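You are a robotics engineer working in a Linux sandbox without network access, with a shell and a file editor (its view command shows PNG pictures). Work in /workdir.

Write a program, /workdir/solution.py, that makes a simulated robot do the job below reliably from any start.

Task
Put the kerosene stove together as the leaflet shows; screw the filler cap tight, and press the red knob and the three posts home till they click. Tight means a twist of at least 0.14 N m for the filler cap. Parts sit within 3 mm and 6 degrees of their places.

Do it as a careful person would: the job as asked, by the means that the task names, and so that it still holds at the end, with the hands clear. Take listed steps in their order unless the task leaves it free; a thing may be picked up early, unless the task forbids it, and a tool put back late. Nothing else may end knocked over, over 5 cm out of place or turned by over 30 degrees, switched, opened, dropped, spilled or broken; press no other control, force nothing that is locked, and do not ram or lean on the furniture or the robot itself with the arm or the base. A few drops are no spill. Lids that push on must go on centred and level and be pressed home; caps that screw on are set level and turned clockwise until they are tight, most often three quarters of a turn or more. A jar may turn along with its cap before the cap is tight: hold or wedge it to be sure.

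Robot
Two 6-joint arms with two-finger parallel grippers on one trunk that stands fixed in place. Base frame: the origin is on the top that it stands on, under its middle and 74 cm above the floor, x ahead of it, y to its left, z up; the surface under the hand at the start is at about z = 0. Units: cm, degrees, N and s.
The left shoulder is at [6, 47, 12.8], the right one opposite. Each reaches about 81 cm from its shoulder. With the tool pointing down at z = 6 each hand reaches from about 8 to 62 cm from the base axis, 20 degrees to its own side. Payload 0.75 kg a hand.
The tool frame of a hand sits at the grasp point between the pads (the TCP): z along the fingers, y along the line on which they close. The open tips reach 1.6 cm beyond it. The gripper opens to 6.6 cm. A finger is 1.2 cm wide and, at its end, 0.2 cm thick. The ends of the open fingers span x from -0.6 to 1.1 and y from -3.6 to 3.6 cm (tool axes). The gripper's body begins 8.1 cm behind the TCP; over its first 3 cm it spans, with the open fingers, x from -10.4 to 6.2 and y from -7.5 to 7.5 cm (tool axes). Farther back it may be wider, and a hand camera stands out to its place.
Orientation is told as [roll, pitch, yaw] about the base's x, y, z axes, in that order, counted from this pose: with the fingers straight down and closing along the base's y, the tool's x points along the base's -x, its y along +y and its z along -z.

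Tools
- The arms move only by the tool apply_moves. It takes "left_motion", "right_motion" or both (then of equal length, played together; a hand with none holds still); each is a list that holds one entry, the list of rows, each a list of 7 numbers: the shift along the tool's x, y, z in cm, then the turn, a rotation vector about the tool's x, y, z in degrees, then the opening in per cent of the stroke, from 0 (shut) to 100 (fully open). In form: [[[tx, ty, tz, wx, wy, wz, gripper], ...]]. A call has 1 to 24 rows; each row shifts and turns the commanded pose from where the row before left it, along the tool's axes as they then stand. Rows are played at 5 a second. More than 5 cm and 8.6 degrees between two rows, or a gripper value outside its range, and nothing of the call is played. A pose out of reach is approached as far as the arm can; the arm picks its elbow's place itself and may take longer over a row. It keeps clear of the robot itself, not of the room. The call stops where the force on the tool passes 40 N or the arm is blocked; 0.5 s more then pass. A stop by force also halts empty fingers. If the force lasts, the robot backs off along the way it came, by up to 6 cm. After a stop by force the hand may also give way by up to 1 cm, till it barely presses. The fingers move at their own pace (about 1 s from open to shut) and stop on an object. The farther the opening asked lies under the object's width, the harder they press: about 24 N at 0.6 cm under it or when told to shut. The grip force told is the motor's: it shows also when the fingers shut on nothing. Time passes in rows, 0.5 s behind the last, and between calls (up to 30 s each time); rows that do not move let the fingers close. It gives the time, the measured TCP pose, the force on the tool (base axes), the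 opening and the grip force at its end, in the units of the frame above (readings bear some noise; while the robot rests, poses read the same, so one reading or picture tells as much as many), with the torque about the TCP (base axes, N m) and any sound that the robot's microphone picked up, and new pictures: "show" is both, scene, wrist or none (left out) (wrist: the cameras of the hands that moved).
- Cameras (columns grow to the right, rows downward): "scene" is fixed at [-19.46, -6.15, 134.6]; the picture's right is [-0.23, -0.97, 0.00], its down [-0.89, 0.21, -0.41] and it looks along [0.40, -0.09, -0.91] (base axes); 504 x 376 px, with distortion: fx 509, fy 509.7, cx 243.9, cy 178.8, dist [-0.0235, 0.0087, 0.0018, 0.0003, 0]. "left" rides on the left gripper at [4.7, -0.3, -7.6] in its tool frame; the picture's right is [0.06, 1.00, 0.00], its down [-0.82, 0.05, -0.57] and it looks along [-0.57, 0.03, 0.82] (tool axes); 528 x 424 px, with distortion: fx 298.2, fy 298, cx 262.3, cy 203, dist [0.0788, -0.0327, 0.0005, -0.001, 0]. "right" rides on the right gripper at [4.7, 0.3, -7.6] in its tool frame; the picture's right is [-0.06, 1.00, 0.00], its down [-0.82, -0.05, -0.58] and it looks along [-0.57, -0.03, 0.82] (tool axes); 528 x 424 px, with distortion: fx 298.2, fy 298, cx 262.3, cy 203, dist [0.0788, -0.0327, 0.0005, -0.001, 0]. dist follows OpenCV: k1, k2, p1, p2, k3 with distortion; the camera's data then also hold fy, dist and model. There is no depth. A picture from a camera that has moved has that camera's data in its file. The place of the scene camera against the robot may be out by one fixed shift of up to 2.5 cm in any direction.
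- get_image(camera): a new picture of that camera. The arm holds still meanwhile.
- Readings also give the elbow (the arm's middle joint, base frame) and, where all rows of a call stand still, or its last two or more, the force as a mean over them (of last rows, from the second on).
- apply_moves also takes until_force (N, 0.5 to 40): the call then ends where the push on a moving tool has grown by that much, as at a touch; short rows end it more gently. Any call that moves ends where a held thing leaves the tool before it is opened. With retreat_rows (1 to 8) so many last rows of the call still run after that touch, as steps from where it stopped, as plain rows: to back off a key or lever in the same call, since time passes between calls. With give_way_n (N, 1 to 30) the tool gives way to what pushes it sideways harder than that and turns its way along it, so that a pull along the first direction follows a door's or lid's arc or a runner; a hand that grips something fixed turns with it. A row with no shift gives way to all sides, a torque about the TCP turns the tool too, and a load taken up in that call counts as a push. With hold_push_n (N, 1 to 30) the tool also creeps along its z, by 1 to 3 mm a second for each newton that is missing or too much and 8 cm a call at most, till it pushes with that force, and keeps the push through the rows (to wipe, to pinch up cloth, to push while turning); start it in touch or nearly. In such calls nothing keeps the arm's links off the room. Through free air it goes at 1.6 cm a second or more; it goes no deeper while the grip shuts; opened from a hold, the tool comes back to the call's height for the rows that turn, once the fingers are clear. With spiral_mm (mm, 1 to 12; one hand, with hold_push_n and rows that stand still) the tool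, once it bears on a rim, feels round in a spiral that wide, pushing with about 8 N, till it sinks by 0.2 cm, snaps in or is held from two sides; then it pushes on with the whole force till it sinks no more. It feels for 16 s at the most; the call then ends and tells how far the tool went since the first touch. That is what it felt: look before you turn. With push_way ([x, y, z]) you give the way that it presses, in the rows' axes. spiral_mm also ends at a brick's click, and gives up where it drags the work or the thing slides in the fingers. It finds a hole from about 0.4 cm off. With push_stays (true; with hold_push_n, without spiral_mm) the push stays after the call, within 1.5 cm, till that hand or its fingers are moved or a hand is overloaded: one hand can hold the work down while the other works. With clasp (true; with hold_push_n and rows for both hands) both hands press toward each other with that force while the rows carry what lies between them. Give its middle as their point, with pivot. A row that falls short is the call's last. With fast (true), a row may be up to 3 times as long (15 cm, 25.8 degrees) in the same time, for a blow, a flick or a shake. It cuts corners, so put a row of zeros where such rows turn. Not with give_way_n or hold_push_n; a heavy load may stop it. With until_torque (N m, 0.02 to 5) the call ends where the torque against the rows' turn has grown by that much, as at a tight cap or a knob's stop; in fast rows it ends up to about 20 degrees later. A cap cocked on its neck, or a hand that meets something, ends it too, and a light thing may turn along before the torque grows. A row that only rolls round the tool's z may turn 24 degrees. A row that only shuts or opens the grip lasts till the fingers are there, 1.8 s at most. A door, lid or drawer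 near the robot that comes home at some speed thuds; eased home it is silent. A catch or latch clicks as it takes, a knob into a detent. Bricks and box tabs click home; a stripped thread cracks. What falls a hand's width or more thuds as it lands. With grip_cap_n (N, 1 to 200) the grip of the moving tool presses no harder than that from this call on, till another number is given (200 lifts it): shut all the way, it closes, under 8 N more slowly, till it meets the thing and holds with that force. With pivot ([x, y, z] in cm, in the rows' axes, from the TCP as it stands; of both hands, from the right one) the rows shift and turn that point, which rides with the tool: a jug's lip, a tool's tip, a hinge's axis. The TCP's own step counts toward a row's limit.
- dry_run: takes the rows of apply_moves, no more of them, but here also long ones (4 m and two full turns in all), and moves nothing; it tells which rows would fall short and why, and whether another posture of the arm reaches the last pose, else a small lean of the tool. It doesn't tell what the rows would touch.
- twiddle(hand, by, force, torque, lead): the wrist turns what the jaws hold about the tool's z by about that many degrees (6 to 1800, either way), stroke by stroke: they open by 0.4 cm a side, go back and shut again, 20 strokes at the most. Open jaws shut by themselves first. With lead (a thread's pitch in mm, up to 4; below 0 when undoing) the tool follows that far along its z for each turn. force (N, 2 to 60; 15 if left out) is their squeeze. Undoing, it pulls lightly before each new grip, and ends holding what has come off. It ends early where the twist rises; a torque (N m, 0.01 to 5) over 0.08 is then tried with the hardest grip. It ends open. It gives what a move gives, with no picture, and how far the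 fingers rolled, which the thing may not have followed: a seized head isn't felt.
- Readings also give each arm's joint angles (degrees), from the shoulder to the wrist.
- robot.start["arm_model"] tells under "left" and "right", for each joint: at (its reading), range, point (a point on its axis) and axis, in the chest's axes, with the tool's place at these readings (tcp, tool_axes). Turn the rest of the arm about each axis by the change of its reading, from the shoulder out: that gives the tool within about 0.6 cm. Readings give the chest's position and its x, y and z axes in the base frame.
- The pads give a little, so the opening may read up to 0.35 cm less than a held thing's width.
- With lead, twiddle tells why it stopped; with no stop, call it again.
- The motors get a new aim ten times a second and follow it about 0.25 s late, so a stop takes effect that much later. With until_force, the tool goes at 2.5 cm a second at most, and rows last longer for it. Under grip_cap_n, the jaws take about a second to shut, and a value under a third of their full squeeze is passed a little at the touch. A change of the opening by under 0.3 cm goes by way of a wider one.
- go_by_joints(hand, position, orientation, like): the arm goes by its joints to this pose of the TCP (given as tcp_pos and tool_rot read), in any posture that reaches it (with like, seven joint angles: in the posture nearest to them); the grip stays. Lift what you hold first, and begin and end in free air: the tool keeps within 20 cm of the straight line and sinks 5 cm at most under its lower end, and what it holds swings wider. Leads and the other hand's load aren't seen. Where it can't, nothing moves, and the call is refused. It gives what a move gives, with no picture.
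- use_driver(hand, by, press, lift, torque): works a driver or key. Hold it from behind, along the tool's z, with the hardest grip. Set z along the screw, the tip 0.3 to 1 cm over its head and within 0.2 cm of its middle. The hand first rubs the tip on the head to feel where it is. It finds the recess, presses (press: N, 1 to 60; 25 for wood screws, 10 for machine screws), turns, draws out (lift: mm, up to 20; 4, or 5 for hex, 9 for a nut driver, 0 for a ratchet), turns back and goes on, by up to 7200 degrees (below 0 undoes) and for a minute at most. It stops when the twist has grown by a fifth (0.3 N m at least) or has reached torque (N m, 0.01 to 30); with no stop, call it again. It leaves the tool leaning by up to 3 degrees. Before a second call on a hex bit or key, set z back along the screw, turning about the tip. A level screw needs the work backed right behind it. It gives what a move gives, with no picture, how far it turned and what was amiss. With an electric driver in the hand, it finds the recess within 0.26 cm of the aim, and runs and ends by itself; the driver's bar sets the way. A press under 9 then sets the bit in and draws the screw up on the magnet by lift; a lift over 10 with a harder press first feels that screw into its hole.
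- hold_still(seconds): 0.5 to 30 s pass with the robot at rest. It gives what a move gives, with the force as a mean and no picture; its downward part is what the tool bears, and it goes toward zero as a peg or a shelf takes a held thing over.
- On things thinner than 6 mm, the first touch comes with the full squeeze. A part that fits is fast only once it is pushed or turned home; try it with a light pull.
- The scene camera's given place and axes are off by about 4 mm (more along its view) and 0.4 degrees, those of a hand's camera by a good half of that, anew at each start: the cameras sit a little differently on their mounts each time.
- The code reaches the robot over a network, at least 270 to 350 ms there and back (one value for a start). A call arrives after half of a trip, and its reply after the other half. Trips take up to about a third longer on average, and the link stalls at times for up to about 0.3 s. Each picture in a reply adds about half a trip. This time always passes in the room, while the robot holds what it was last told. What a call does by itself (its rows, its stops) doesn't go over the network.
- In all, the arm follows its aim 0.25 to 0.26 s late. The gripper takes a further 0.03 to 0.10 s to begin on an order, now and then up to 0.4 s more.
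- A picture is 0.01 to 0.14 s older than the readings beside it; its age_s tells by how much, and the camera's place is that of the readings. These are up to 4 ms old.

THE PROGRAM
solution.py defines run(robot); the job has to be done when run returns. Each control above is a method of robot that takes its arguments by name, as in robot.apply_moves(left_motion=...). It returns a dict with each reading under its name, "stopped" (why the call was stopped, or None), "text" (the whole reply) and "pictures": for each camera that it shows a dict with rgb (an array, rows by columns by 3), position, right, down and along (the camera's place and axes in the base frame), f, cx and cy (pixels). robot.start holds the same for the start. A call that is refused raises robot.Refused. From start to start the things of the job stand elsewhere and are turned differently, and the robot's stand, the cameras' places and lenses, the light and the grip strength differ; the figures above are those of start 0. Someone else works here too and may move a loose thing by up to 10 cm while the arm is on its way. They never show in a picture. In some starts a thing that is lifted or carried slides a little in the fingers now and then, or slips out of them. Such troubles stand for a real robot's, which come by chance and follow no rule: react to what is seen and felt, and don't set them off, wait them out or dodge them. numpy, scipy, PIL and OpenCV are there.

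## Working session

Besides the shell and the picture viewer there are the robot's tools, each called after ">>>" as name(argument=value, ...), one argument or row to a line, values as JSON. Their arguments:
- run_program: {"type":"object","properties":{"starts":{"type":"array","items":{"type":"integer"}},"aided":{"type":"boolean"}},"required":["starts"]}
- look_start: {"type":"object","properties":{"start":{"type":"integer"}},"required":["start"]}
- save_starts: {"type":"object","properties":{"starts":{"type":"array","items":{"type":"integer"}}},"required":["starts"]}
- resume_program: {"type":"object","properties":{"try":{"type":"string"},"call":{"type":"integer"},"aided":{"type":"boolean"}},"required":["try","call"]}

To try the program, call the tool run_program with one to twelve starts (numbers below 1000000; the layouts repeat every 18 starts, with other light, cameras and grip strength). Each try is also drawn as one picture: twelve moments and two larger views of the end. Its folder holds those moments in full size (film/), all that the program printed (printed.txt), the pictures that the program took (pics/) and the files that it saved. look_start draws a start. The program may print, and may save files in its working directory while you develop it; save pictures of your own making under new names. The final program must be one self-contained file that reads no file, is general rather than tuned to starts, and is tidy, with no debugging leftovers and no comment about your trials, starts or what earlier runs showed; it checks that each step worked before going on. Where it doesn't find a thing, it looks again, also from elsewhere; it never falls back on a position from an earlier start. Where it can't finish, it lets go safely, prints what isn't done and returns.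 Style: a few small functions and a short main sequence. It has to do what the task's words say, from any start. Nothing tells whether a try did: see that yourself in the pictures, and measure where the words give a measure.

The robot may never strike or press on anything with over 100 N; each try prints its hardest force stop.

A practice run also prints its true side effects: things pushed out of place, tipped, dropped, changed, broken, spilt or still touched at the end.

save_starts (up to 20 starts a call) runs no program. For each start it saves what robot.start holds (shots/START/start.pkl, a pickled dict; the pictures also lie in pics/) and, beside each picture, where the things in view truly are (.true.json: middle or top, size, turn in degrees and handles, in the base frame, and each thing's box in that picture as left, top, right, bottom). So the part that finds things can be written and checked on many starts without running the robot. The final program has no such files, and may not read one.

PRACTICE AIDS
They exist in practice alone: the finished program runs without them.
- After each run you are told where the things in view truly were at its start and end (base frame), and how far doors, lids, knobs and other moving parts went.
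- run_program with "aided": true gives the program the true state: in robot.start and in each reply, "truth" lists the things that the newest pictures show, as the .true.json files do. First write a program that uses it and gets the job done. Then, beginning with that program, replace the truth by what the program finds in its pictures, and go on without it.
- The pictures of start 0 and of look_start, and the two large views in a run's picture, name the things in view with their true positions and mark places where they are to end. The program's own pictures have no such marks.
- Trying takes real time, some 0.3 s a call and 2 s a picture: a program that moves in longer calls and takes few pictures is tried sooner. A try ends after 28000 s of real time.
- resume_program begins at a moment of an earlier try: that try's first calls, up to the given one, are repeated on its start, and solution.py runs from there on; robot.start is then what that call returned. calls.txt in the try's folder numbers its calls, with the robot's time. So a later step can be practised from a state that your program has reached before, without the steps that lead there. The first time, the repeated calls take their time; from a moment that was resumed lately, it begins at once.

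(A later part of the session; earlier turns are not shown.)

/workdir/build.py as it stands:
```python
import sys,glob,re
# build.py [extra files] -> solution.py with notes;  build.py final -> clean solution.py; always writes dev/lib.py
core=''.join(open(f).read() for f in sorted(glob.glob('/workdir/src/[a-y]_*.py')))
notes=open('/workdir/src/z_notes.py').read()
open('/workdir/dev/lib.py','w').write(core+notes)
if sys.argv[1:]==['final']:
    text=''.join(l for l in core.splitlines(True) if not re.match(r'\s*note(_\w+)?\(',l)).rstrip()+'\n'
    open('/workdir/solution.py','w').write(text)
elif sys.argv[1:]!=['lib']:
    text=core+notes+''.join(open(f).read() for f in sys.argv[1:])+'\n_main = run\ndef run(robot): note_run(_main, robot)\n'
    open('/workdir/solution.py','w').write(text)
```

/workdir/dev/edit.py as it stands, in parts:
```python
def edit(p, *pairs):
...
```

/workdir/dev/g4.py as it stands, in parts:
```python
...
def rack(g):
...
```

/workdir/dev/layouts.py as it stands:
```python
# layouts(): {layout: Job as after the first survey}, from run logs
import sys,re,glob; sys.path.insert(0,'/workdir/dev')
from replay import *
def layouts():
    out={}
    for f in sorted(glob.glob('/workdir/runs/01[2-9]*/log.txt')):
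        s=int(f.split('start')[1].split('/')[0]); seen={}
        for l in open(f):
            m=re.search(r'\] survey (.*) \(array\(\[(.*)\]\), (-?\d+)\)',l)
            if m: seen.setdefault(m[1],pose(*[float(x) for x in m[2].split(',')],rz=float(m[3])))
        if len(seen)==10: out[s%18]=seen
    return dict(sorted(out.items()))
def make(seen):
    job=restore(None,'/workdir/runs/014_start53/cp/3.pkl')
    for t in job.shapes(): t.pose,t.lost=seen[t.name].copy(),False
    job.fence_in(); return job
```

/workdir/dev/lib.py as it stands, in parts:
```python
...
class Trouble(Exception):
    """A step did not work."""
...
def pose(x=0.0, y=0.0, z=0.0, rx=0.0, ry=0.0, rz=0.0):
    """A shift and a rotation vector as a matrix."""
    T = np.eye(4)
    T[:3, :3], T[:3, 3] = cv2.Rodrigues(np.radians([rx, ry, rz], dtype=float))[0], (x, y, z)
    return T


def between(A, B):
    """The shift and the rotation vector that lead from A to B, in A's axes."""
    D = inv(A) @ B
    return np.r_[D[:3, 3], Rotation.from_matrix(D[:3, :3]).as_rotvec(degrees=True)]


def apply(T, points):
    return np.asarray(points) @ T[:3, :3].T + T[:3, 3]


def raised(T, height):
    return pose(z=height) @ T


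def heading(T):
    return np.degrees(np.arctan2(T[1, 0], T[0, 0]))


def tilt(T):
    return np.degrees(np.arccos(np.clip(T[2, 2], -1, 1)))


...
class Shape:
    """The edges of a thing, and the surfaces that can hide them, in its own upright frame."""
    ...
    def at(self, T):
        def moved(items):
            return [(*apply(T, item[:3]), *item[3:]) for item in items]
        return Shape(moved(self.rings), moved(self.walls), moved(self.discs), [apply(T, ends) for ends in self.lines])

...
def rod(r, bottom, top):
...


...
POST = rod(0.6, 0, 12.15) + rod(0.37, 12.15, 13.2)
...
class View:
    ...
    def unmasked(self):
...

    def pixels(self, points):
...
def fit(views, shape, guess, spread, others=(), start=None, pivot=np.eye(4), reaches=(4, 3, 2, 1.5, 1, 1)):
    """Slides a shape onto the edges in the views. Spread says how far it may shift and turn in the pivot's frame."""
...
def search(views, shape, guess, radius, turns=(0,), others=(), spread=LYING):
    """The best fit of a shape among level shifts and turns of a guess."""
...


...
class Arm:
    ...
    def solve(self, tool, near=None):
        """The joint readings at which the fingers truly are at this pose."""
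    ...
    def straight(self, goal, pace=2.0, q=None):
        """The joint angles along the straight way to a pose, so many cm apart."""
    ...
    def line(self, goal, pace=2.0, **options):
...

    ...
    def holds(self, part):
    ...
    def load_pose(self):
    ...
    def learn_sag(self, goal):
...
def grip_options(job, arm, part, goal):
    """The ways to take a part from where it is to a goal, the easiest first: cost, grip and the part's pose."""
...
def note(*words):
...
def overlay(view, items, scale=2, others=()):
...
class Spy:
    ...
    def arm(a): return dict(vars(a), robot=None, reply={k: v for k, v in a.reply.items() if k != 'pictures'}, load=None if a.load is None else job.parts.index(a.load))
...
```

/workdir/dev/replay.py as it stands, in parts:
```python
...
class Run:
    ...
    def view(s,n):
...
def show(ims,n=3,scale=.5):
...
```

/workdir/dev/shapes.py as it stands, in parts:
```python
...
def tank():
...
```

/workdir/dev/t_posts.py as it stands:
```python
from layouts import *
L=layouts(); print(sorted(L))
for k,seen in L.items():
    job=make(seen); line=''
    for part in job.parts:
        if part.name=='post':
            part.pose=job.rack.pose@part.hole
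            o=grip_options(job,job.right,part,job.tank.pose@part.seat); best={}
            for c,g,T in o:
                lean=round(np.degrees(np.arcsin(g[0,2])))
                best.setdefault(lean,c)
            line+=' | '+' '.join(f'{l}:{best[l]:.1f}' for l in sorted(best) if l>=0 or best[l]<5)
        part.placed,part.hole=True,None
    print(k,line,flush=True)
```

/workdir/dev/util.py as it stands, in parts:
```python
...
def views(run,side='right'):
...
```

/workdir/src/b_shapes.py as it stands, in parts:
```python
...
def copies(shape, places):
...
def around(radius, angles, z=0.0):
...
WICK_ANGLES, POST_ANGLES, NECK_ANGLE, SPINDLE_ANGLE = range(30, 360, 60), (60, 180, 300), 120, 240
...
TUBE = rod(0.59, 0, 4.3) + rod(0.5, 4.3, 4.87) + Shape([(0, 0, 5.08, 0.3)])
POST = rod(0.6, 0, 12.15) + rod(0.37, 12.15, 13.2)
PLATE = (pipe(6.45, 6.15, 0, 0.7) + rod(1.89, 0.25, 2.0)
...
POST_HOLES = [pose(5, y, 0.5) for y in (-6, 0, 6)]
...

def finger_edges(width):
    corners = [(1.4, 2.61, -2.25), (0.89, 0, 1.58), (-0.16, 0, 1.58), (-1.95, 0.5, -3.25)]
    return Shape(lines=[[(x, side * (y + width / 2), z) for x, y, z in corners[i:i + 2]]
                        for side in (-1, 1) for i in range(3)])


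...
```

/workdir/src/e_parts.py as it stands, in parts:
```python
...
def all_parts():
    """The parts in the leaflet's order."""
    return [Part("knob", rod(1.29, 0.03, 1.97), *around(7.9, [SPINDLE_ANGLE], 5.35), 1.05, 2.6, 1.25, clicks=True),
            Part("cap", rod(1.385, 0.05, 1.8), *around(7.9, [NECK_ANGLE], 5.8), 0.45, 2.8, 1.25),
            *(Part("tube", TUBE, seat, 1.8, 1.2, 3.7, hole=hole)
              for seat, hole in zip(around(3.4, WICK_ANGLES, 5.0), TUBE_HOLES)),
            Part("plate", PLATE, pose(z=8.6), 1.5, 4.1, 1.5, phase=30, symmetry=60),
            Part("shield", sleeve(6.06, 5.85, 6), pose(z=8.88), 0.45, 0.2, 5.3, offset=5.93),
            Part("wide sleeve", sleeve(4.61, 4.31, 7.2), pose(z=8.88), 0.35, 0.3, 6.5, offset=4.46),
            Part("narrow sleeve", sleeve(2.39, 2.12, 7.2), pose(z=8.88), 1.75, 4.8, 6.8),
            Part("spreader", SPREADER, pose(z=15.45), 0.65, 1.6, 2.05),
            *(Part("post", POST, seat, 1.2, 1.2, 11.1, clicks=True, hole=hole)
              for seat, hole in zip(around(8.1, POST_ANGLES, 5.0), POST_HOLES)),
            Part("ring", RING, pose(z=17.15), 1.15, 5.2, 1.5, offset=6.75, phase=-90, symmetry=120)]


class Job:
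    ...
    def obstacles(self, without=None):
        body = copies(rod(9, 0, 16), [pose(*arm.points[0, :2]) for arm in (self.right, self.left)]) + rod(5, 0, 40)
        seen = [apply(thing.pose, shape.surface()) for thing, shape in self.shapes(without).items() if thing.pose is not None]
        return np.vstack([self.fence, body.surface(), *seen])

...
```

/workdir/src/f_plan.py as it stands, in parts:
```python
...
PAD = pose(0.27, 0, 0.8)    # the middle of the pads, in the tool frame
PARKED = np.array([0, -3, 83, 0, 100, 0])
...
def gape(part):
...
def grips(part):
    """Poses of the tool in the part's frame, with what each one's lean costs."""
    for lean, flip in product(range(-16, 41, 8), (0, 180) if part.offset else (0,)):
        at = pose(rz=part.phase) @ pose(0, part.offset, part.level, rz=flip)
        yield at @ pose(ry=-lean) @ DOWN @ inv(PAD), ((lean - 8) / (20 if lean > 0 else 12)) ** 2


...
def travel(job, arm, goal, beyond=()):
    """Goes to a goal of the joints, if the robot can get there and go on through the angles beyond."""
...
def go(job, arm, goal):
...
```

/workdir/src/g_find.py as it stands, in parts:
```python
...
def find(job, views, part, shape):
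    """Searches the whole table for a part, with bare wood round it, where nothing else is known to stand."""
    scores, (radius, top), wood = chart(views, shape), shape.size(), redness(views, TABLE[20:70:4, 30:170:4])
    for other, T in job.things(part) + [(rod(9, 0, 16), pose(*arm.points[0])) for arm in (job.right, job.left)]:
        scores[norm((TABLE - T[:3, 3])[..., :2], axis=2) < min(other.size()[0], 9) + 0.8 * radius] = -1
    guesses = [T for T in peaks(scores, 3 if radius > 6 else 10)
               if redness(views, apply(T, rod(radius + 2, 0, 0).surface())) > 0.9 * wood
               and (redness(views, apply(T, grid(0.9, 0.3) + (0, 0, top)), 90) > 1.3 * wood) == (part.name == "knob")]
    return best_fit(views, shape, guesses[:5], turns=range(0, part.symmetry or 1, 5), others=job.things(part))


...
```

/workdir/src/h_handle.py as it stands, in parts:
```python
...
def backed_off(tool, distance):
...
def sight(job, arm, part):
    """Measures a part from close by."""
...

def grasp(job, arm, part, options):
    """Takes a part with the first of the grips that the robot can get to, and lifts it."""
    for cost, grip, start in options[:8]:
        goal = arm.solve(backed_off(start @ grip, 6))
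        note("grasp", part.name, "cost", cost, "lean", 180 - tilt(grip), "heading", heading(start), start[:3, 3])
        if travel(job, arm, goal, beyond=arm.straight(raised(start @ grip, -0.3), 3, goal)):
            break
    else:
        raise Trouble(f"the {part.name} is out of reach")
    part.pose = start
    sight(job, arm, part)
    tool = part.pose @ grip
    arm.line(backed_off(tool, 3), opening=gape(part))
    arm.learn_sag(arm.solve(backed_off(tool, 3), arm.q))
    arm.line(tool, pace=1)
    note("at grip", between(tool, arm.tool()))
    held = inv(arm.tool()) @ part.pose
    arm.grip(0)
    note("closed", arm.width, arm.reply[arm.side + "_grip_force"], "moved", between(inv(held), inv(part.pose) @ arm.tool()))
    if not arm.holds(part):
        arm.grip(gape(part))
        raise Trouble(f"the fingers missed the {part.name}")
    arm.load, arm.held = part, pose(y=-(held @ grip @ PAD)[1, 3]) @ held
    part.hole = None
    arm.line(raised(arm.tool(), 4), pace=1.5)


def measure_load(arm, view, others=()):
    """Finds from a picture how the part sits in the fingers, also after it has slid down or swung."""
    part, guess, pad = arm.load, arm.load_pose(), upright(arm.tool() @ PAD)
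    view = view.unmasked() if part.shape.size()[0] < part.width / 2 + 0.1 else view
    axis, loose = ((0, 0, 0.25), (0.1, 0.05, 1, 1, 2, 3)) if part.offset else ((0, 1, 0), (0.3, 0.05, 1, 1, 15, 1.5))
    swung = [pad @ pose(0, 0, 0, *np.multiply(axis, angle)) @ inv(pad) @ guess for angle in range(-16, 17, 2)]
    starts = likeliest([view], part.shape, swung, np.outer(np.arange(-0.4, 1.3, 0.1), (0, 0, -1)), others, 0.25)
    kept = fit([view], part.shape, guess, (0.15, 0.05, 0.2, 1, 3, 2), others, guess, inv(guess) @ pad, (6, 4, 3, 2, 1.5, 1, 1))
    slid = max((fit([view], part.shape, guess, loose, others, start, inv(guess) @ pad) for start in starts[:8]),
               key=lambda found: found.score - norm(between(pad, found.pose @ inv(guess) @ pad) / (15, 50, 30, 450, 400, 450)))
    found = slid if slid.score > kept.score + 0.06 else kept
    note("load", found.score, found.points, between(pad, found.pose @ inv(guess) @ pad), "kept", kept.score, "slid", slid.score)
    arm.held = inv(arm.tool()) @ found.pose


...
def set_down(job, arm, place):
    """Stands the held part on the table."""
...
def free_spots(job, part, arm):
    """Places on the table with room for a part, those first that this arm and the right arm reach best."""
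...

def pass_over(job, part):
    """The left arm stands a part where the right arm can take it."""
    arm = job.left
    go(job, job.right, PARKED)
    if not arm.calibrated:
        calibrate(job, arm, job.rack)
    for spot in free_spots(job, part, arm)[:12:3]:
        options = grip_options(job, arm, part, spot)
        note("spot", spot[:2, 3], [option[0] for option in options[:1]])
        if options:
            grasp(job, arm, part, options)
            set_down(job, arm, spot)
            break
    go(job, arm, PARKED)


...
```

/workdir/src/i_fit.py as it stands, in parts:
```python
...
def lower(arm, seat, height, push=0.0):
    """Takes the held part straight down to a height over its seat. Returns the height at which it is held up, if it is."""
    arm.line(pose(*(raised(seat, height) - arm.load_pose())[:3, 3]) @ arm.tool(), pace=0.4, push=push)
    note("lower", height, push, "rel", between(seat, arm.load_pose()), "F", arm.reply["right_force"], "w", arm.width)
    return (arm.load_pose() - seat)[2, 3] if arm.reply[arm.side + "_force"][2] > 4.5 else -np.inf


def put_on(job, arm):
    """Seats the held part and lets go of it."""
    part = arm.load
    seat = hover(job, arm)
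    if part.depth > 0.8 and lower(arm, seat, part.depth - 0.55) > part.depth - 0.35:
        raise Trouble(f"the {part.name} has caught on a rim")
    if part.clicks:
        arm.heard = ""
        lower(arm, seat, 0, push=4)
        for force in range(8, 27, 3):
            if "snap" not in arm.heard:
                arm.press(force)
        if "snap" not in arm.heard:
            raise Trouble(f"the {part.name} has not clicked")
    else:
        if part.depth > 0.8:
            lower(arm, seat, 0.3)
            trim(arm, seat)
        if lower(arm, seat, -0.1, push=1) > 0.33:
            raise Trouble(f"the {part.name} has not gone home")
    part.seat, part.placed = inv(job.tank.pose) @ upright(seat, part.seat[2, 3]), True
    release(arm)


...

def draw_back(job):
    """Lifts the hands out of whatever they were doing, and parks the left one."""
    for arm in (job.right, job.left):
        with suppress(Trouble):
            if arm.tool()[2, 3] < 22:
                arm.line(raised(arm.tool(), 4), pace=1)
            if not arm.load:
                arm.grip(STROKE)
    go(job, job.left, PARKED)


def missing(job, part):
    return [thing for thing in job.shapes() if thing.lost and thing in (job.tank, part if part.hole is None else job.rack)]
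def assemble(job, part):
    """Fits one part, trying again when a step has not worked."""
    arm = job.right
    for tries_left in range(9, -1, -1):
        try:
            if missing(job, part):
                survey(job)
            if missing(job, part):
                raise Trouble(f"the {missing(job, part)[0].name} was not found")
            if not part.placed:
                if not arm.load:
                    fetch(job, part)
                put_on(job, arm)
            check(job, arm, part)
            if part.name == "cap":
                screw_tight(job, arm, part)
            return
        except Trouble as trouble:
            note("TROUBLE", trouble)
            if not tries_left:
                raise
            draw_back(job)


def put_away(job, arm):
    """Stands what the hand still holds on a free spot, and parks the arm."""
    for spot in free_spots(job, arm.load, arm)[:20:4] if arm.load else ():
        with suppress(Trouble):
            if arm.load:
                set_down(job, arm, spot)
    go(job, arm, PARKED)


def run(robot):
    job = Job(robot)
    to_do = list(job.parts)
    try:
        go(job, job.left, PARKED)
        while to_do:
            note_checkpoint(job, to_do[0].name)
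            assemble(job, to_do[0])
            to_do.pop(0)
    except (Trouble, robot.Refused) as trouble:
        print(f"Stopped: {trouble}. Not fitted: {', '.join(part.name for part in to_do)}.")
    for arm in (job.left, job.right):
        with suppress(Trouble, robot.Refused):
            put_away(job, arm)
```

```bash
cd /workdir && cat > dev/moved.py <<'EOF'
import re,sys,glob,numpy as np
np.set_printoptions(precision=2,suppress=True,linewidth=200)
rows={}
for f in sorted(glob.glob(f'/workdir/runs/{sys.argv[1]}/log.txt')):
    name=None; mv=None
    for l in open(f):
        m=re.search(r'\] grasp (.*) cost (\S+) lean (\S+)',l)
        if m: name,lean=m[1],float(m[3]); mv=None
        m=re.search(r'\] at grip \[(.*?)\]',l)
        if m: at=[float(x) for x in m[1].split()]
        m=re.search(r'\] closed .* moved \[(.*?)\]',l)
        if m: mv=[float(x) for x in m[1].split()]
        m=re.search(r'\] load (\S+) \d+ \[(.*?)\]',l)
        if m and mv:
            v=[float(x) for x in m[2].split()]; a=np.radians(lean)
            rows.setdefault(name,[]).append([lean,at[0],at[2],mv[0],mv[2],mv[0]*np.cos(a)+mv[2]*np.sin(a),mv[2]*np.cos(a)-mv[0]*np.sin(a),v[0],v[2],v[4],float(m[1])]); mv=None
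for n,r in rows.items():
    r=np.array(r); print(n,'lean atx atz mvx mvz | horiz down | loadx loadz swing score')
    if n in sys.argv[2:]: print(r)
    print(' mean',r.mean(0)); print(' sd  ',r.std(0)); print(' corr z',np.corrcoef(r[:,6],r[:,8])[0,1].round(2),'x',np.corrcoef(r[:,5],r[:,7])[0,1].round(2))
EOF
python3 dev/moved.py '014*' post tube
```

```text
knob lean atx atz mvx mvz | horiz down | loadx loadz swing score
 mean [ 6.4   0.02  0.01  0.06  0.05  0.06  0.05 -0.07 -0.01 -0.37  0.64]
 sd   [7.84 0.06 0.02 0.03 0.04 0.03 0.04 0.04 0.05 0.67 0.03]
 corr z 0.96 x -0.28
cap lean atx atz mvx mvz | horiz down | loadx loadz swing score
 mean [ 8.   -0.02 -0.03  0.05  0.06  0.05  0.06 -0.02 -0.02  0.18  0.59]
 sd   [5.06 0.06 0.07 0.05 0.02 0.05 0.03 0.04 0.07 0.44 0.05]
 corr z 0.79 x -0.97
tube lean atx atz mvx mvz | horiz down | loadx loadz swing score
[[ 8.    0.05  0.21  0.02  0.09  0.03  0.09 -0.04  0.03  0.57  0.56]
 [ 8.    0.05  0.15  0.07  0.16  0.09  0.15 -0.07  0.1   0.95  0.61]
 [24.    0.01 -0.02  0.14  0.25  0.23  0.17 -0.06  0.27  0.8   0.61]
 [ 8.    0.1   0.2  -0.05  0.1  -0.04  0.11  0.01  0.02  0.11  0.61]
 [32.    0.1   0.05 -0.04  0.1   0.02  0.11  0.    0.01  0.44  0.67]
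 [24.    0.1   0.12  0.2   0.2   0.26  0.1  -0.11  0.24  1.18  0.69]
 [ 8.    0.04  0.03  0.06  0.07  0.07  0.06 -0.03  0.04  0.01  0.54]
 [ 8.   -0.09  0.16  0.06  0.13  0.08  0.12 -0.05  0.1   0.34  0.55]
 [24.    0.05  0.12  0.05  0.26  0.15  0.22 -0.04  0.16  0.08  0.59]
 [16.    0.12  0.12 -0.    0.08  0.02  0.08 -0.02  0.03  0.67  0.55]
 [32.    0.12  0.24  0.09  0.15  0.16  0.08 -0.07  0.11  0.84  0.61]
 [24.   -0.09  0.06  0.15  0.21  0.22  0.13 -0.12  0.14  0.52  0.65]
 [ 8.   -0.07  0.06  0.15  0.22  0.18  0.2  -0.14  0.2   0.31  0.57]
 [ 8.    0.14  0.12  0.07  0.17  0.09  0.16 -0.08  0.14  0.68  0.58]
 [24.    0.18  0.46 -0.07 -0.05 -0.08 -0.02  0.03 -0.02  0.76  0.56]
 [16.   -0.08  0.05  0.03  0.12  0.06  0.11 -0.04  0.13  0.25  0.59]
 [32.    0.14  0.19 -0.02  0.06  0.01  0.06 -0.03 -0.    0.94  0.63]
 [32.    0.04  0.03 -0.1   0.02 -0.07  0.07  0.03 -0.06  0.15  0.63]
 [ 8.    0.01  0.03  0.03  0.11  0.05  0.1  -0.07  0.09  0.22  0.6 ]
 [ 8.   -0.02 -0.05  0.1   0.18  0.12  0.16 -0.09  0.15  0.24  0.6 ]
 [24.    0.14  0.   -0.    0.04  0.02  0.04 -0.02  0.01  0.32  0.59]
 [ 8.   -0.02  0.04  0.02  0.17  0.04  0.17 -0.1   0.18  0.03  0.6 ]
 [24.    0.02 -0.01  0.12  0.2   0.19  0.13 -0.02  0.3   1.43  0.6 ]
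 [16.    0.03  0.01 -0.    0.12  0.03  0.12 -0.04  0.18 -0.22  0.65]
 [ 8.    0.    0.01  0.03  0.03  0.03  0.03 -0.05  0.05  0.36  0.58]
 [ 8.    0.03  0.19  0.09  0.04  0.09  0.03 -0.07  0.1   0.38  0.53]
 [24.    0.19  0.09 -0.05  0.07 -0.02  0.08  0.04  0.01  0.06  0.57]
 [ 8.    0.05  0.11  0.12  0.21  0.15  0.19 -0.1   0.2  -0.37  0.53]
 [24.    0.28  0.1  -0.08  0.07 -0.04  0.1   0.05 -0.03  0.25  0.6 ]
 [24.    0.05 -0.01 -0.03  0.08  0.01  0.09  0.04  0.04 -0.24  0.57]]
 mean [17.33  0.06  0.1   0.04  0.12  0.07  0.11 -0.04  0.1   0.4   0.59]
 sd   [9.02 0.09 0.1  0.07 0.07 0.09 0.05 0.05 0.09 0.41 0.04]
 corr z 0.67 x -0.77
plate lean atx atz mvx mvz | horiz down | loadx loadz swing score
 mean [17.6  -0.01  0.06 -0.03  0.07 -0.01  0.09  0.07  0.07  0.87  0.41]
 sd   [5.99 0.18 0.24 0.09 0.1  0.11 0.07 0.08 0.15 0.36 0.03]
 corr z 1.0 x -0.98
shield lean atx atz mvx mvz | horiz down | loadx loadz swing score
 mean [ 4.8   0.   -0.05  0.06  0.09  0.06  0.09  0.   -0.04  0.08  0.58]
 sd   [3.92 0.07 0.05 0.03 0.04 0.03 0.04 0.01 0.47 0.68 0.06]
 corr z -0.63 x -0.61
wide sleeve lean atx atz mvx mvz | horiz down | loadx loadz swing score
 mean [14.4   0.04  0.03  0.05  0.1   0.07  0.09  0.02  0.08  0.29  0.66]
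 sd   [3.2  0.12 0.09 0.05 0.06 0.06 0.06 0.04 0.05 0.28 0.04]
 corr z 0.93 x -0.73
narrow sleeve lean atx atz mvx mvz | horiz down | loadx loadz swing score
 mean [14.4   0.08  0.08  0.05  0.15  0.09  0.13 -0.01  0.16  0.19  0.72]
 sd   [4.8  0.08 0.1  0.08 0.08 0.09 0.06 0.05 0.12 0.38 0.04]
 corr z 0.74 x -0.64
spreader lean atx atz mvx mvz | horiz down | loadx loadz swing score
 mean [ 9.6  -0.01  0.03  0.    0.12  0.02  0.12  0.    0.1   0.08  0.66]
 sd   [3.2  0.07 0.05 0.04 0.06 0.03 0.06 0.03 0.05 0.15 0.04]
 corr z 0.41 x -0.88
post lean atx atz mvx mvz | horiz down | loadx loadz swing score
[[24.    0.15  0.02 -0.02  0.12  0.03  0.12 -0.07  0.    0.9   0.57]
 [16.   -0.12 -0.12  0.2   0.4   0.3   0.33 -0.06  0.35  1.59  0.6 ]
 [32.    0.05  0.12  0.05  0.08  0.08  0.04 -0.18  0.05 -1.56  0.54]
 [24.   -0.12 -0.07  0.05  0.13  0.1   0.1  -0.01 -0.03  0.07  0.57]
 [16.   -0.08 -0.09  0.11  0.21  0.16  0.17 -0.07  0.1   1.06  0.54]
 [24.    0.11  0.06  0.21  0.21  0.28  0.11 -0.2   0.23  0.05  0.52]
 [24.   -0.08 -0.12  0.02  0.11  0.06  0.09 -0.07  0.03  1.07  0.59]
 [16.    0.07  0.08  0.05  0.19  0.1   0.17 -0.04  0.11  0.26  0.51]
 [16.   -0.09 -0.21 -0.05  0.03 -0.04  0.04  0.03  0.01  0.26  0.54]
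 [24.    0.08  0.09  0.05  0.06  0.07  0.03 -0.01  0.06 -0.18  0.61]
 [ 8.    0.    0.11  0.03  0.11  0.05  0.1   0.03  0.02  0.98  0.59]
 [ 8.   -0.06 -0.06  0.04  0.2   0.07  0.19 -0.05  0.08  0.28  0.54]
 [ 8.    0.03  0.05 -0.03  0.12 -0.01  0.12 -0.03  0.07 -0.45  0.57]]
 mean [18.46 -0.   -0.01  0.05  0.15  0.1   0.12 -0.06  0.08  0.33  0.56]
 sd   [7.28 0.09 0.1  0.08 0.09 0.1  0.08 0.07 0.1  0.79 0.03]
 corr z 0.73 x -0.55
ring lean atx atz mvx mvz | horiz down | loadx loadz swing score
 mean [ 8.   -0.04 -0.05  0.03  0.05  0.04  0.04 -0.02 -0.    0.19  0.59]
 sd   [0.   0.08 0.07 0.04 0.01 0.04 0.01 0.03 0.02 0.04 0.03]
 corr z -0.66 x -0.73
```

```bash
cd /workdir && grep -h -B2 "heard: snap" runs/01[34]*/log.txt | grep -E "press|lower" | awk '{print $3,$4}' | sort | uniq -c; grep -h -A2 "heard: snap" runs/01[34]*/log.txt | grep -E "\] (press|lower)" | awk '{print $3,$4}' | sort | uniq -c
cd dev; cat > t5.py <<'EOF'
from replay import *
ims=[]
for name,lo in (('014_start55',541),('014_start53',490)):
    r=Run(name); ns=[n for n,e in r.views.items() if e['view'].startswith('post') and e['call']>lo-8][:3]
    for n in ns[1:3]:
        v=r.view(n).unmasked(); T=v.items[0]
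        o=overlay(v,[(POST,T)],scale=5); raw=overlay(v,[],scale=5)
        for z in (12.7,0.3):
            u,w=v.pixels(apply(T,[(0,0,z)]))[0]; u,w=int((527-u)*5),int((423-w)*5); w=min(w,2120-170)
            ims.append(np.hstack([im[w-170:w+170,u-120:u+120] for im in (raw,o)]))
show(ims,4,1)
EOF
python3 t5.py
```

```text
      7 lower 0
      7 lower 0.5
     19 lower 0.65
      1 press 11
      1 press 14
      1 press 8
     26 lower 0
      1 press 11
      1 press 17
      6 press 8
```

View /workdir/v/a.png

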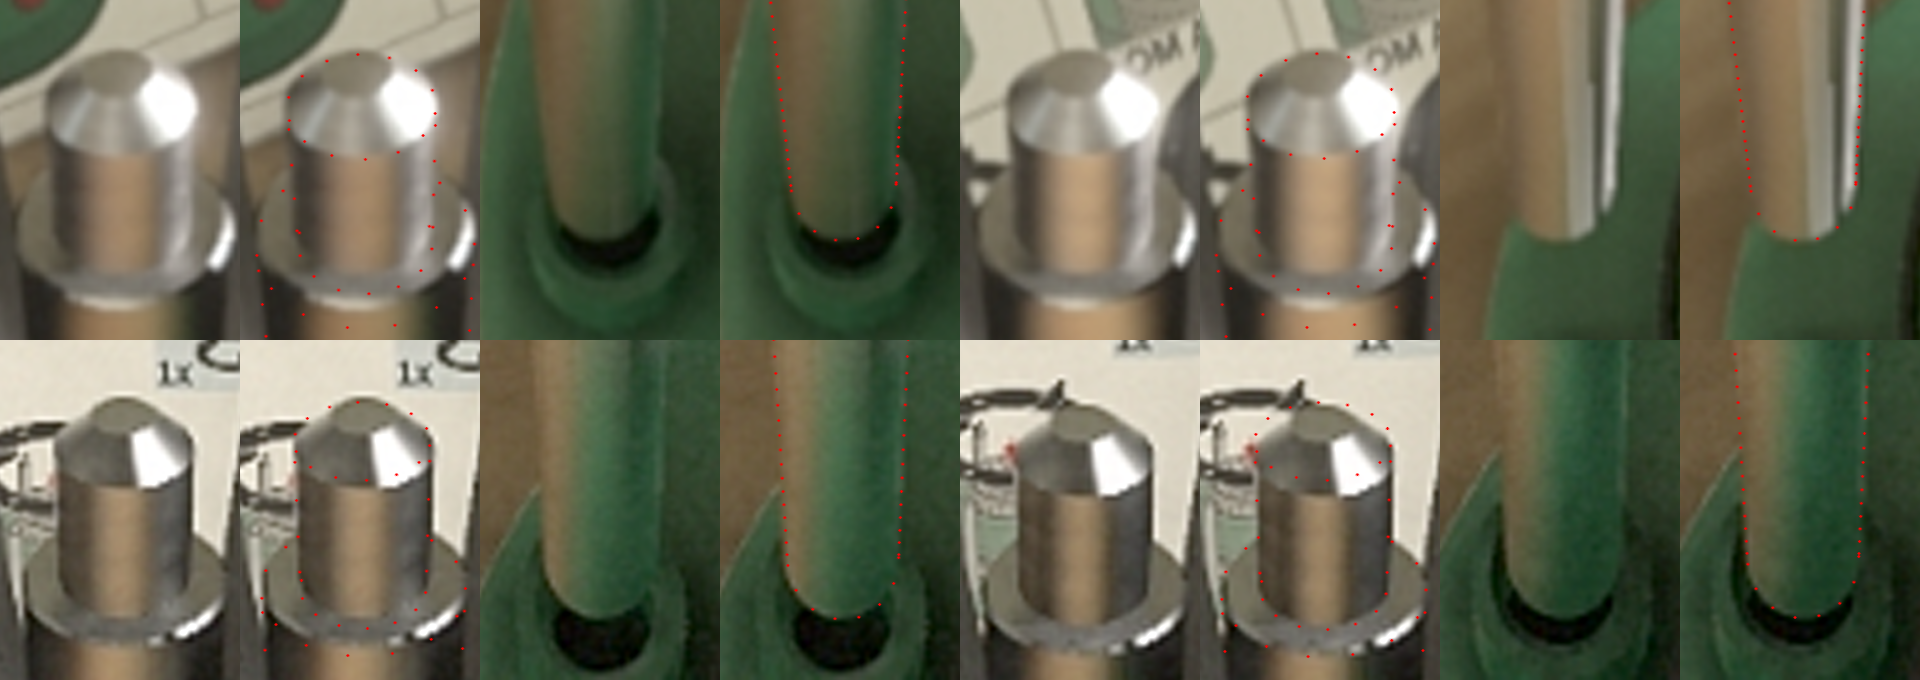

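```bash
cd /workdir/dev && cat > t6.py <<'EOF'
from replay import *
import itertools
data=[]
for name in ('014_start55','014_start53','014_start50','014_start51','013_start48','013_start46'):
    r=Run(name)
    ns=[n for n,e in r.views.items() if e['view'].startswith('post')]
    for n in ns[1::4][:5]:
        v=r.view(n).unmasked(); data.append((v,v.items[0]))
print(len(data))
def model(p):
    foot,r,sh,rp,pin,top,rt=p
    return rod(r,foot,sh)+Shape([(0,0,sh,rp),(0,0,pin,rp),(0,0,top,rt)],[(0,0,sh,rp,pin-sh)],[(0,0,pin+.1,0,.28)])
def score(p):
    s=model(p); return np.mean([fit([v],s,T,(.2,.1,.3,1,1,1),pivot=pose(z=12),reaches=(6,4,3,2,1,1)).score for v,T in data])
print('old',np.mean([fit([v],POST,T,(.2,.1,.3,1,1,1),pivot=pose(z=12),reaches=(6,4,3,2,1,1)).score for v,T in data]))
p=np.array([.15,.6,12.2,.37,13.05,13.35,.18]); best=score(p); print(best)
for step in (.08,.04):
    for i,k in ((4,1),(5,1),(6,.4),(3,.25),(1,.25),(4,1),(5,1)):
        for d in (1,-1):
            while True:
                q=p.copy(); q[i]+=d*step*k; s=score(q)
                if s<=best: break
                p,best=q,s
        print(p.round(3).tolist(),round(best,4),flush=True)
EOF
time python3 t6.py
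```

```text
25
old 0.6049465858218602
0.6040560776404966
[0.15, 0.6, 12.2, 0.37, 13.13, 13.35, 0.18] 0.6216
[0.15, 0.6, 12.2, 0.37, 13.13, 13.35, 0.18] 0.6216
[0.15, 0.6, 12.2, 0.37, 13.13, 13.35, 0.18] 0.6216
[0.15, 0.6, 12.2, 0.37, 13.13, 13.35, 0.18] 0.6216
[0.15, 0.6, 12.2, 0.37, 13.13, 13.35, 0.18] 0.6216
[0.15, 0.6, 12.2, 0.37, 13.13, 13.35, 0.18] 0.6216
[0.15, 0.6, 12.2, 0.37, 13.13, 13.35, 0.18] 0.6216
[0.15, 0.6, 12.2, 0.37, 13.13, 13.35, 0.18] 0.6216
[0.15, 0.6, 12.2, 0.37, 13.13, 13.35, 0.18] 0.6216
[0.15, 0.6, 12.2, 0.37, 13.13, 13.35, 0.164] 0.6225
[0.15, 0.6, 12.2, 0.38, 13.13, 13.35, 0.164] 0.6229
[0.15, 0.6, 12.2, 0.38, 13.13, 13.35, 0.164] 0.6229
[0.15, 0.6, 12.2, 0.38, 13.13, 13.35, 0.164] 0.6229
[0.15, 0.6, 12.2, 0.38, 13.13, 13.31, 0.164] 0.6237
real	0m11.554s
user	0m11.464s
sys	0m0.150s
```

```bash
cd /workdir && cat dev/edit.py && python3 - <<'EOF'
import sys; sys.path.insert(0,'dev')
from edit import edit
edit('b_shapes.py',
 ("POST = rod(0.6, 0, 12.15) + rod(0.37, 12.15, 13.2)",
  "POST = rod(0.6, 0.1, 12.2) + rod(0.375, 12.2, 13.15) + Shape([(0, 0, 13.35, 0.17)])"))
edit('e_parts.py',
 ("for seat, hole in zip(around(8.1, POST_ANGLES, 5.0), POST_HOLES)),", "for seat, hole in zip(around(8.1, (60, 300, 180), 5.0), POST_HOLES)),"),
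 ("        body = copies(rod(9, 0, 16), [pose(*arm.points[0, :2]) for arm in (self.right, self.left)]) + rod(5, 0, 40)\n",
  "        body = copies(ARM_BASE, [pose(*arm.points[0, :2]) for arm in (self.right, self.left)]) + rod(5, 0, 40)\n"))
edit('b_shapes.py',
 ("\n\ndef finger_edges(width):", "ARM_BASE = rod(10.3, 0, 0.8) + rod(7, 0, 8) + rod(5.5, 8, 16)\n\n\ndef finger_edges(width):"))
edit('g_find.py', ("[(rod(9, 0, 16), pose(*arm.points[0])) for arm", "[(ARM_BASE, pose(*arm.points[0])) for arm"))
edit('f_plan.py',
 ('''    """Poses of the tool in the part's frame, with what each one's lean costs."""
    for lean, flip in product(range(-16, 41, 8), (0, 180) if part.offset else (0,)):
        at = pose(rz=part.phase) @ pose(0, part.offset, part.level, rz=flip)
''','''    """Poses of the tool in the part's frame, with what each one's lean costs. A post's foot has to stay in sight."""
    for lean, flip in product(range(-16, 41, 8), (0, 180) if part.offset else (0,)):
        level = min(part.level, 3.1 / np.sin(np.radians(max(lean, 1)))) if part.name == "post" else part.level
        at = pose(rz=part.phase) @ pose(0, part.offset, level, rz=flip)
'''))
edit('h_handle.py',
 (("def grasp(job, arm, part, options):", "def measure_load("), '''def approach(job, arm, part, options):
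    """Goes near a part for the first of the grips that the robot can get to. Returns that grip."""
    for cost, grip, start in options:
        with suppress(OutOfReach):
            goal = arm.solve(backed_off(start @ grip, 6))
            note("grasp", part.name, "cost", cost, "lean", 180 - tilt(grip), "heading", heading(start), start[:3, 3])
            if travel(job, arm, goal, beyond=arm.straight(raised(start @ grip, -0.3), 3, goal)):
                part.pose = start
                return grip
    raise Trouble(f"the {part.name} is out of reach")


def grasp(job, arm, part, options):
    """Takes a part and lifts it."""
    grip = approach(job, arm, part, options)
    sight(job, arm, part)
    tool = part.pose @ grip
    arm.line(backed_off(tool, 3), opening=gape(part), until_force=14)
    arm.learn_sag(arm.solve(backed_off(tool, 3), arm.q))
    arm.line(tool, pace=1, until_force=14)
    note("at grip", between(tool, arm.tool()))
    arm.grip(0)
    note("closed", arm.width, arm.reply[arm.side + "_grip_force"], "off", between(tool, arm.tool()))
    if not arm.holds(part):
        arm.grip(gape(part))
        raise Trouble(f"the fingers missed the {part.name}")
    held = inv(arm.tool()) @ part.pose
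    arm.load, arm.held, part.hole = part, pose(y=-(held @ grip @ PAD)[1, 3]) @ held, None
    arm.line(raised(arm.tool(), 4), pace=1)


'''),
 ("np.outer(np.arange(-0.4, 1.3, 0.1), (0, 0, -1))", "np.outer(np.arange(-1, 1.3, 0.1), (0, 0, -1))"),
 ('''def pass_over(job, part):''', '''def put_down(job, arm):
    """Stands what the hand holds, if anything, on a free spot."""
    for spot in free_spots(job, arm.load, arm)[:20:4] if arm.load else ():
        with suppress(Trouble):
            if arm.load:
                set_down(job, arm, spot)


def park(job, arm):
    put_down(job, arm)
    go(job, arm, PARKED)


def pass_over(job, part):'''))
edit('i_fit.py',
 ('''    return (arm.load_pose() - seat)[2, 3] if arm.reply[arm.side + "_force"][2] > 4.5 else -np.inf
''','''    reached = (arm.load_pose() - seat)[2, 3]
    return reached if arm.reply[arm.side + "_force"][2] > 4.5 or reached > height + 0.35 else -np.inf
'''),
 ("for force in range(8, 27, 3):", "for force in range(8, 21, 3):"),
 ("    go(job, job.left, PARKED)\n\n\ndef missing", "    park(job, job.left)\n\n\ndef missing"),
 ('''    """Fits one part, trying again when a step has not worked."""''','''    """Fits one part. It tries again when a step has not worked, in the end with a new grip."""'''),
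 ("            draw_back(job)\n", "            draw_back(job)\n            if tries_left in (5, 2):\n                put_down(job, arm)\n"),
 (("def put_away(job, arm):", "def run(robot):"), ""),
 ("            put_away(job, arm)", "            park(job, arm)"),
 ("        go(job, job.left, PARKED)\n        while", "        park(job, job.left)\n        while"))
EOF
python3 build.py lib && sed -n '/^def approach/,/^def measure_load/p' src/h_handle.py | tail -8; tail -32 src/i_fit.py; cd dev; time python3 t_posts.py
```

```text
def edit(p, *pairs):
    p='/workdir/src/'+p; s=open(p).read()
    for a,b in pairs:
        if isinstance(a,tuple):
            i=s.index(a[0]); j=s.index(a[1],i) if a[1] else len(s); s=s[:i]+b+s[j:]
        else:
            assert s.count(a)==1,(p,a,s.count(a)); s=s.replace(a,b)
    open(p,'w').write(s)
        arm.grip(gape(part))
        raise Trouble(f"the fingers missed the {part.name}")
    held = inv(arm.tool()) @ part.pose
    arm.load, arm.held, part.hole = part, pose(y=-(held @ grip @ PAD)[1, 3]) @ held, None
    arm.line(raised(arm.tool(), 4), pace=1)


def measure_load(arm, view, others=()):
                raise Trouble(f"the {missing(job, part)[0].name} was not found")
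            if not part.placed:
                if not arm.load:
                    fetch(job, part)
                put_on(job, arm)
            check(job, arm, part)
            if part.name == "cap":
                screw_tight(job, arm, part)
            return
        except Trouble as trouble:
            note("TROUBLE", trouble)
            if not tries_left:
                raise
            draw_back(job)
            if tries_left in (5, 2):
                put_down(job, arm)


def run(robot):
    job = Job(robot)
    to_do = list(job.parts)
    try:
        park(job, job.left)
        while to_do:
            note_checkpoint(job, to_do[0].name)
            assemble(job, to_do[0])
            to_do.pop(0)
    except (Trouble, robot.Refused) as trouble:
        print(f"Stopped: {trouble}. Not fitted: {', '.join(part.name for part in to_do)}.")
    for arm in (job.left, job.right):
        with suppress(Trouble, robot.Refused):
            park(job, arm)
[0, 1, 2, 4, 7, 8, 10, 11, 12, 13, 14, 15, 16, 17]
0  | 8:3.9 16:2.6 | 16:1.2 24:1.3 32:2.3 40:4.9 | 24:2.9 32:2.3 40:4.9
1  | -8:2.8 0:1.5 8:1.1 16:1.3 24:4.0 32:4.1 40:8.1 | -16:4.8 -8:2.5 0:0.8 8:0.4 16:0.7 24:1.3 32:2.4 40:5.0 | -8:3.2 0:2.6 8:0.8 16:0.9 24:1.4 32:2.5 40:5.2
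2  | -8:2.8 0:1.8 8:1.3 16:1.5 24:13.4 32:10.2 40:8.2 | -16:4.8 -8:2.1 0:0.8 8:0.4 16:0.7 24:1.4 32:2.5 40:5.3 | -8:3.0 0:1.7 8:0.7 16:0.9 24:1.5 32:2.5 40:5.2
4  | -8:4.5 8:3.6 16:2.4 | -8:2.9 0:1.7 8:0.5 16:0.7 24:1.3 32:2.4 40:5.2 | 16:1.7 24:1.4 32:2.3 40:5.1
7  | -8:4.9 8:3.9 16:2.5 | -8:3.3 0:3.5 8:0.8 16:0.7 24:1.3 32:2.3 40:5.2 | 16:3.6 24:1.4 32:2.3 40:5.0
8  | -8:3.2 0:2.1 8:1.5 16:1.6 24:14.0 32:10.7 | -8:3.5 0:4.3 8:0.9 16:0.7 24:1.3 32:2.3 40:5.0 | 16:3.9 24:1.5 32:2.3 40:5.0
10  | -8:4.8 8:3.3 16:2.3 | 16:1.3 24:1.3 32:2.2 40:4.9 | 24:2.9 32:2.3 40:4.9
11  | -8:4.5 8:3.2 16:2.4 | -8:4.7 8:2.0 16:0.9 24:1.5 32:2.8 40:5.1 | 24:1.6 32:2.3 40:5.0
12  | -8:2.7 0:1.5 8:1.1 16:1.3 24:3.9 32:10.0 40:8.0 | -16:4.5 -8:2.1 0:0.8 8:0.4 16:0.7 24:1.3 32:2.5 40:5.0 | -8:2.8 0:1.1 8:0.7 16:0.9 24:1.5 32:2.6 40:5.2
13  | -8:4.1 8:3.1 16:2.2 | -8:3.1 0:2.8 8:0.6 16:0.7 24:1.3 32:2.3 40:5.4 | 16:2.7 24:1.4 32:2.3 40:5.1
14  | 8:3.7 16:2.6 | 16:1.5 24:1.4 32:2.5 40:4.9 | 24:2.8 32:2.3 40:4.9
15  | 8:4.1 16:2.7 | -8:4.0 8:1.5 16:0.8 24:1.4 32:2.5 40:4.9 | 24:1.7 32:2.3 40:4.9
16  | -8:4.3 8:3.5 16:2.4 | -8:2.9 0:2.0 8:0.5 16:0.7 24:1.4 32:2.5 40:5.0 | 16:1.8 24:1.4 32:2.3 40:5.0
17  | -8:4.6 8:2.9 16:2.0 | 8:2.4 16:0.9 24:1.3 32:2.3 40:5.0 | 24:1.5 32:2.3 40:5.0
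real	1m22.083s
user	1m22.020s
sys	0m0.056s
```

```bash
cd /workdir/dev && cat > t_all.py <<'EOF'
from layouts import *
L=layouts()
for k,seen in L.items():
    job=make(seen); line=''
    for part in job.parts:
        if part.name in sys.argv[1:]:
            if part.hole is not None: part.pose=job.rack.pose@part.hole
            o=grip_options(job,job.right,part,job.tank.pose@part.seat)
            line+=f' | {part.name} r{norm(part.pose[:2,3]-(6,-47)):.0f} '+(f'n{len(o)} L{np.degrees(np.arcsin(o[0][1][0,2])):.0f} c{o[0][0]:.1f} q{job.right.solve(o[0][2]@o[0][1]).round().astype(int).tolist()}' if o else 'NONE')
        part.placed,part.hole=True,None
    print(k,line,flush=True)
EOF
time python3 t_all.py knob cap shield
```

```text
0  | knob r13 n30 L-8 c5.1 q[26, -20, 155, -1, 53, -4] | cap r24 n32 L8 c1.8 q[63, -11, 146, -1, 37, 3] | shield r22 n64 L8 c3.1 q[-4, -22, 146, -2, 48, 12]
1  | knob r13 n30 L-8 c5.2 q[14, -21, 155, 0, 54, -1] | cap r15 n32 L16 c4.4 q[74, -16, 153, -14, 55, 143] | shield r21 n64 L8 c3.1 q[-34, -22, 146, -2, 48, 12]
2  | knob r18 n32 L0 c2.4 q[8, -18, 152, 0, 46, 8] | cap r15 n32 L16 c3.7 q[67, -16, 153, -16, 54, 137] | shield r19 n64 L8 c3.4 q[-21, -25, 148, -4, 50, 26]
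4  | knob r24 n32 L8 c1.5 q[42, -11, 146, 1, 37, -3] | cap r26 n32 L8 c1.9 q[63, -7, 142, -1, 37, 4] | shield r23 n64 L8 c3.1 q[-8, -19, 144, -1, 48, 7]
7  | knob r21 n32 L8 c1.8 q[51, -16, 151, -2, 37, 7] | cap r28 n32 L8 c1.6 q[82, -4, 139, -2, 37, 8] | shield r18 n64 L8 c3.4 q[-6, -24, 147, -7, 50, 43]
8  | knob r22 n32 L0 c1.9 q[18, -9, 144, 0, 45, 2] | cap r20 n32 L0 c2.2 q[61, -13, 148, 0, 45, 1] | shield r19 n64 L8 c3.3 q[-7, -21, 145, -6, 50, 42]
10  | knob r21 n32 L8 c1.9 q[20, -12, 147, -11, 44, 88] | cap r24 n32 L8 c1.8 q[60, -10, 146, 0, 37, 0] | shield r20 n64 L8 c3.2 q[-3, -22, 146, -5, 49, 30]
11  | knob r18 n32 L16 c2.4 q[26, -13, 150, -18, 52, 128] | cap r24 n32 L8 c1.6 q[74, -11, 146, 0, 37, -2] | shield r20 n64 L8 c3.2 q[-12, -23, 147, -3, 49, 20]
12  | knob r15 n32 L16 c3.4 q[-5, -15, 152, -15, 55, 140] | cap r16 n32 L0 c3.3 q[4, -21, 154, 0, 46, 4] | shield r22 n64 L8 c3.1 q[-34, -24, 148, 1, 49, -4]
13  | knob r18 n32 L0 c2.3 q[75, -18, 152, 0, 46, 0] | cap r18 n32 L8 c2.6 q[50, -16, 151, -11, 46, 103] | shield r20 n64 L8 c3.2 q[-4, -25, 149, -2, 49, 12]
14  | knob r21 n32 L0 c1.9 q[25, -11, 146, 0, 45, 25] | cap r19 n32 L8 c2.4 q[36, -13, 149, 10, 48, -121] | shield r17 n64 L8 c3.5 q[-6, -25, 148, -7, 51, 43]
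15  | knob r18 n32 L0 c2.2 q[46, -16, 151, 0, 45, 1] | cap r28 n32 L8 c1.7 q[70, -4, 139, 1, 37, -6] | shield r25 n64 L8 c3.1 q[-12, -16, 141, -1, 47, 4]
16  | knob r20 n32 L0 c1.9 q[16, -13, 148, 0, 45, 0] | cap r19 n32 L8 c2.5 q[60, -15, 150, -10, 47, 112] | shield r18 n64 L8 c3.6 q[-16, -29, 151, -3, 50, 16]
17  | knob r15 n32 L16 c3.5 q[33, -15, 152, -13, 56, 146] | cap r19 n32 L8 c2.4 q[60, -14, 149, -10, 47, 112] | shield r19 n64 L8 c3.4 q[-14, -27, 150, -3, 50, 17]
real	1m20.255s
user	1m20.229s
sys	0m0.064s
```

```bash
cd /workdir && python3 build.py && python3 -c "import solution"
```

```text
(no output)
```

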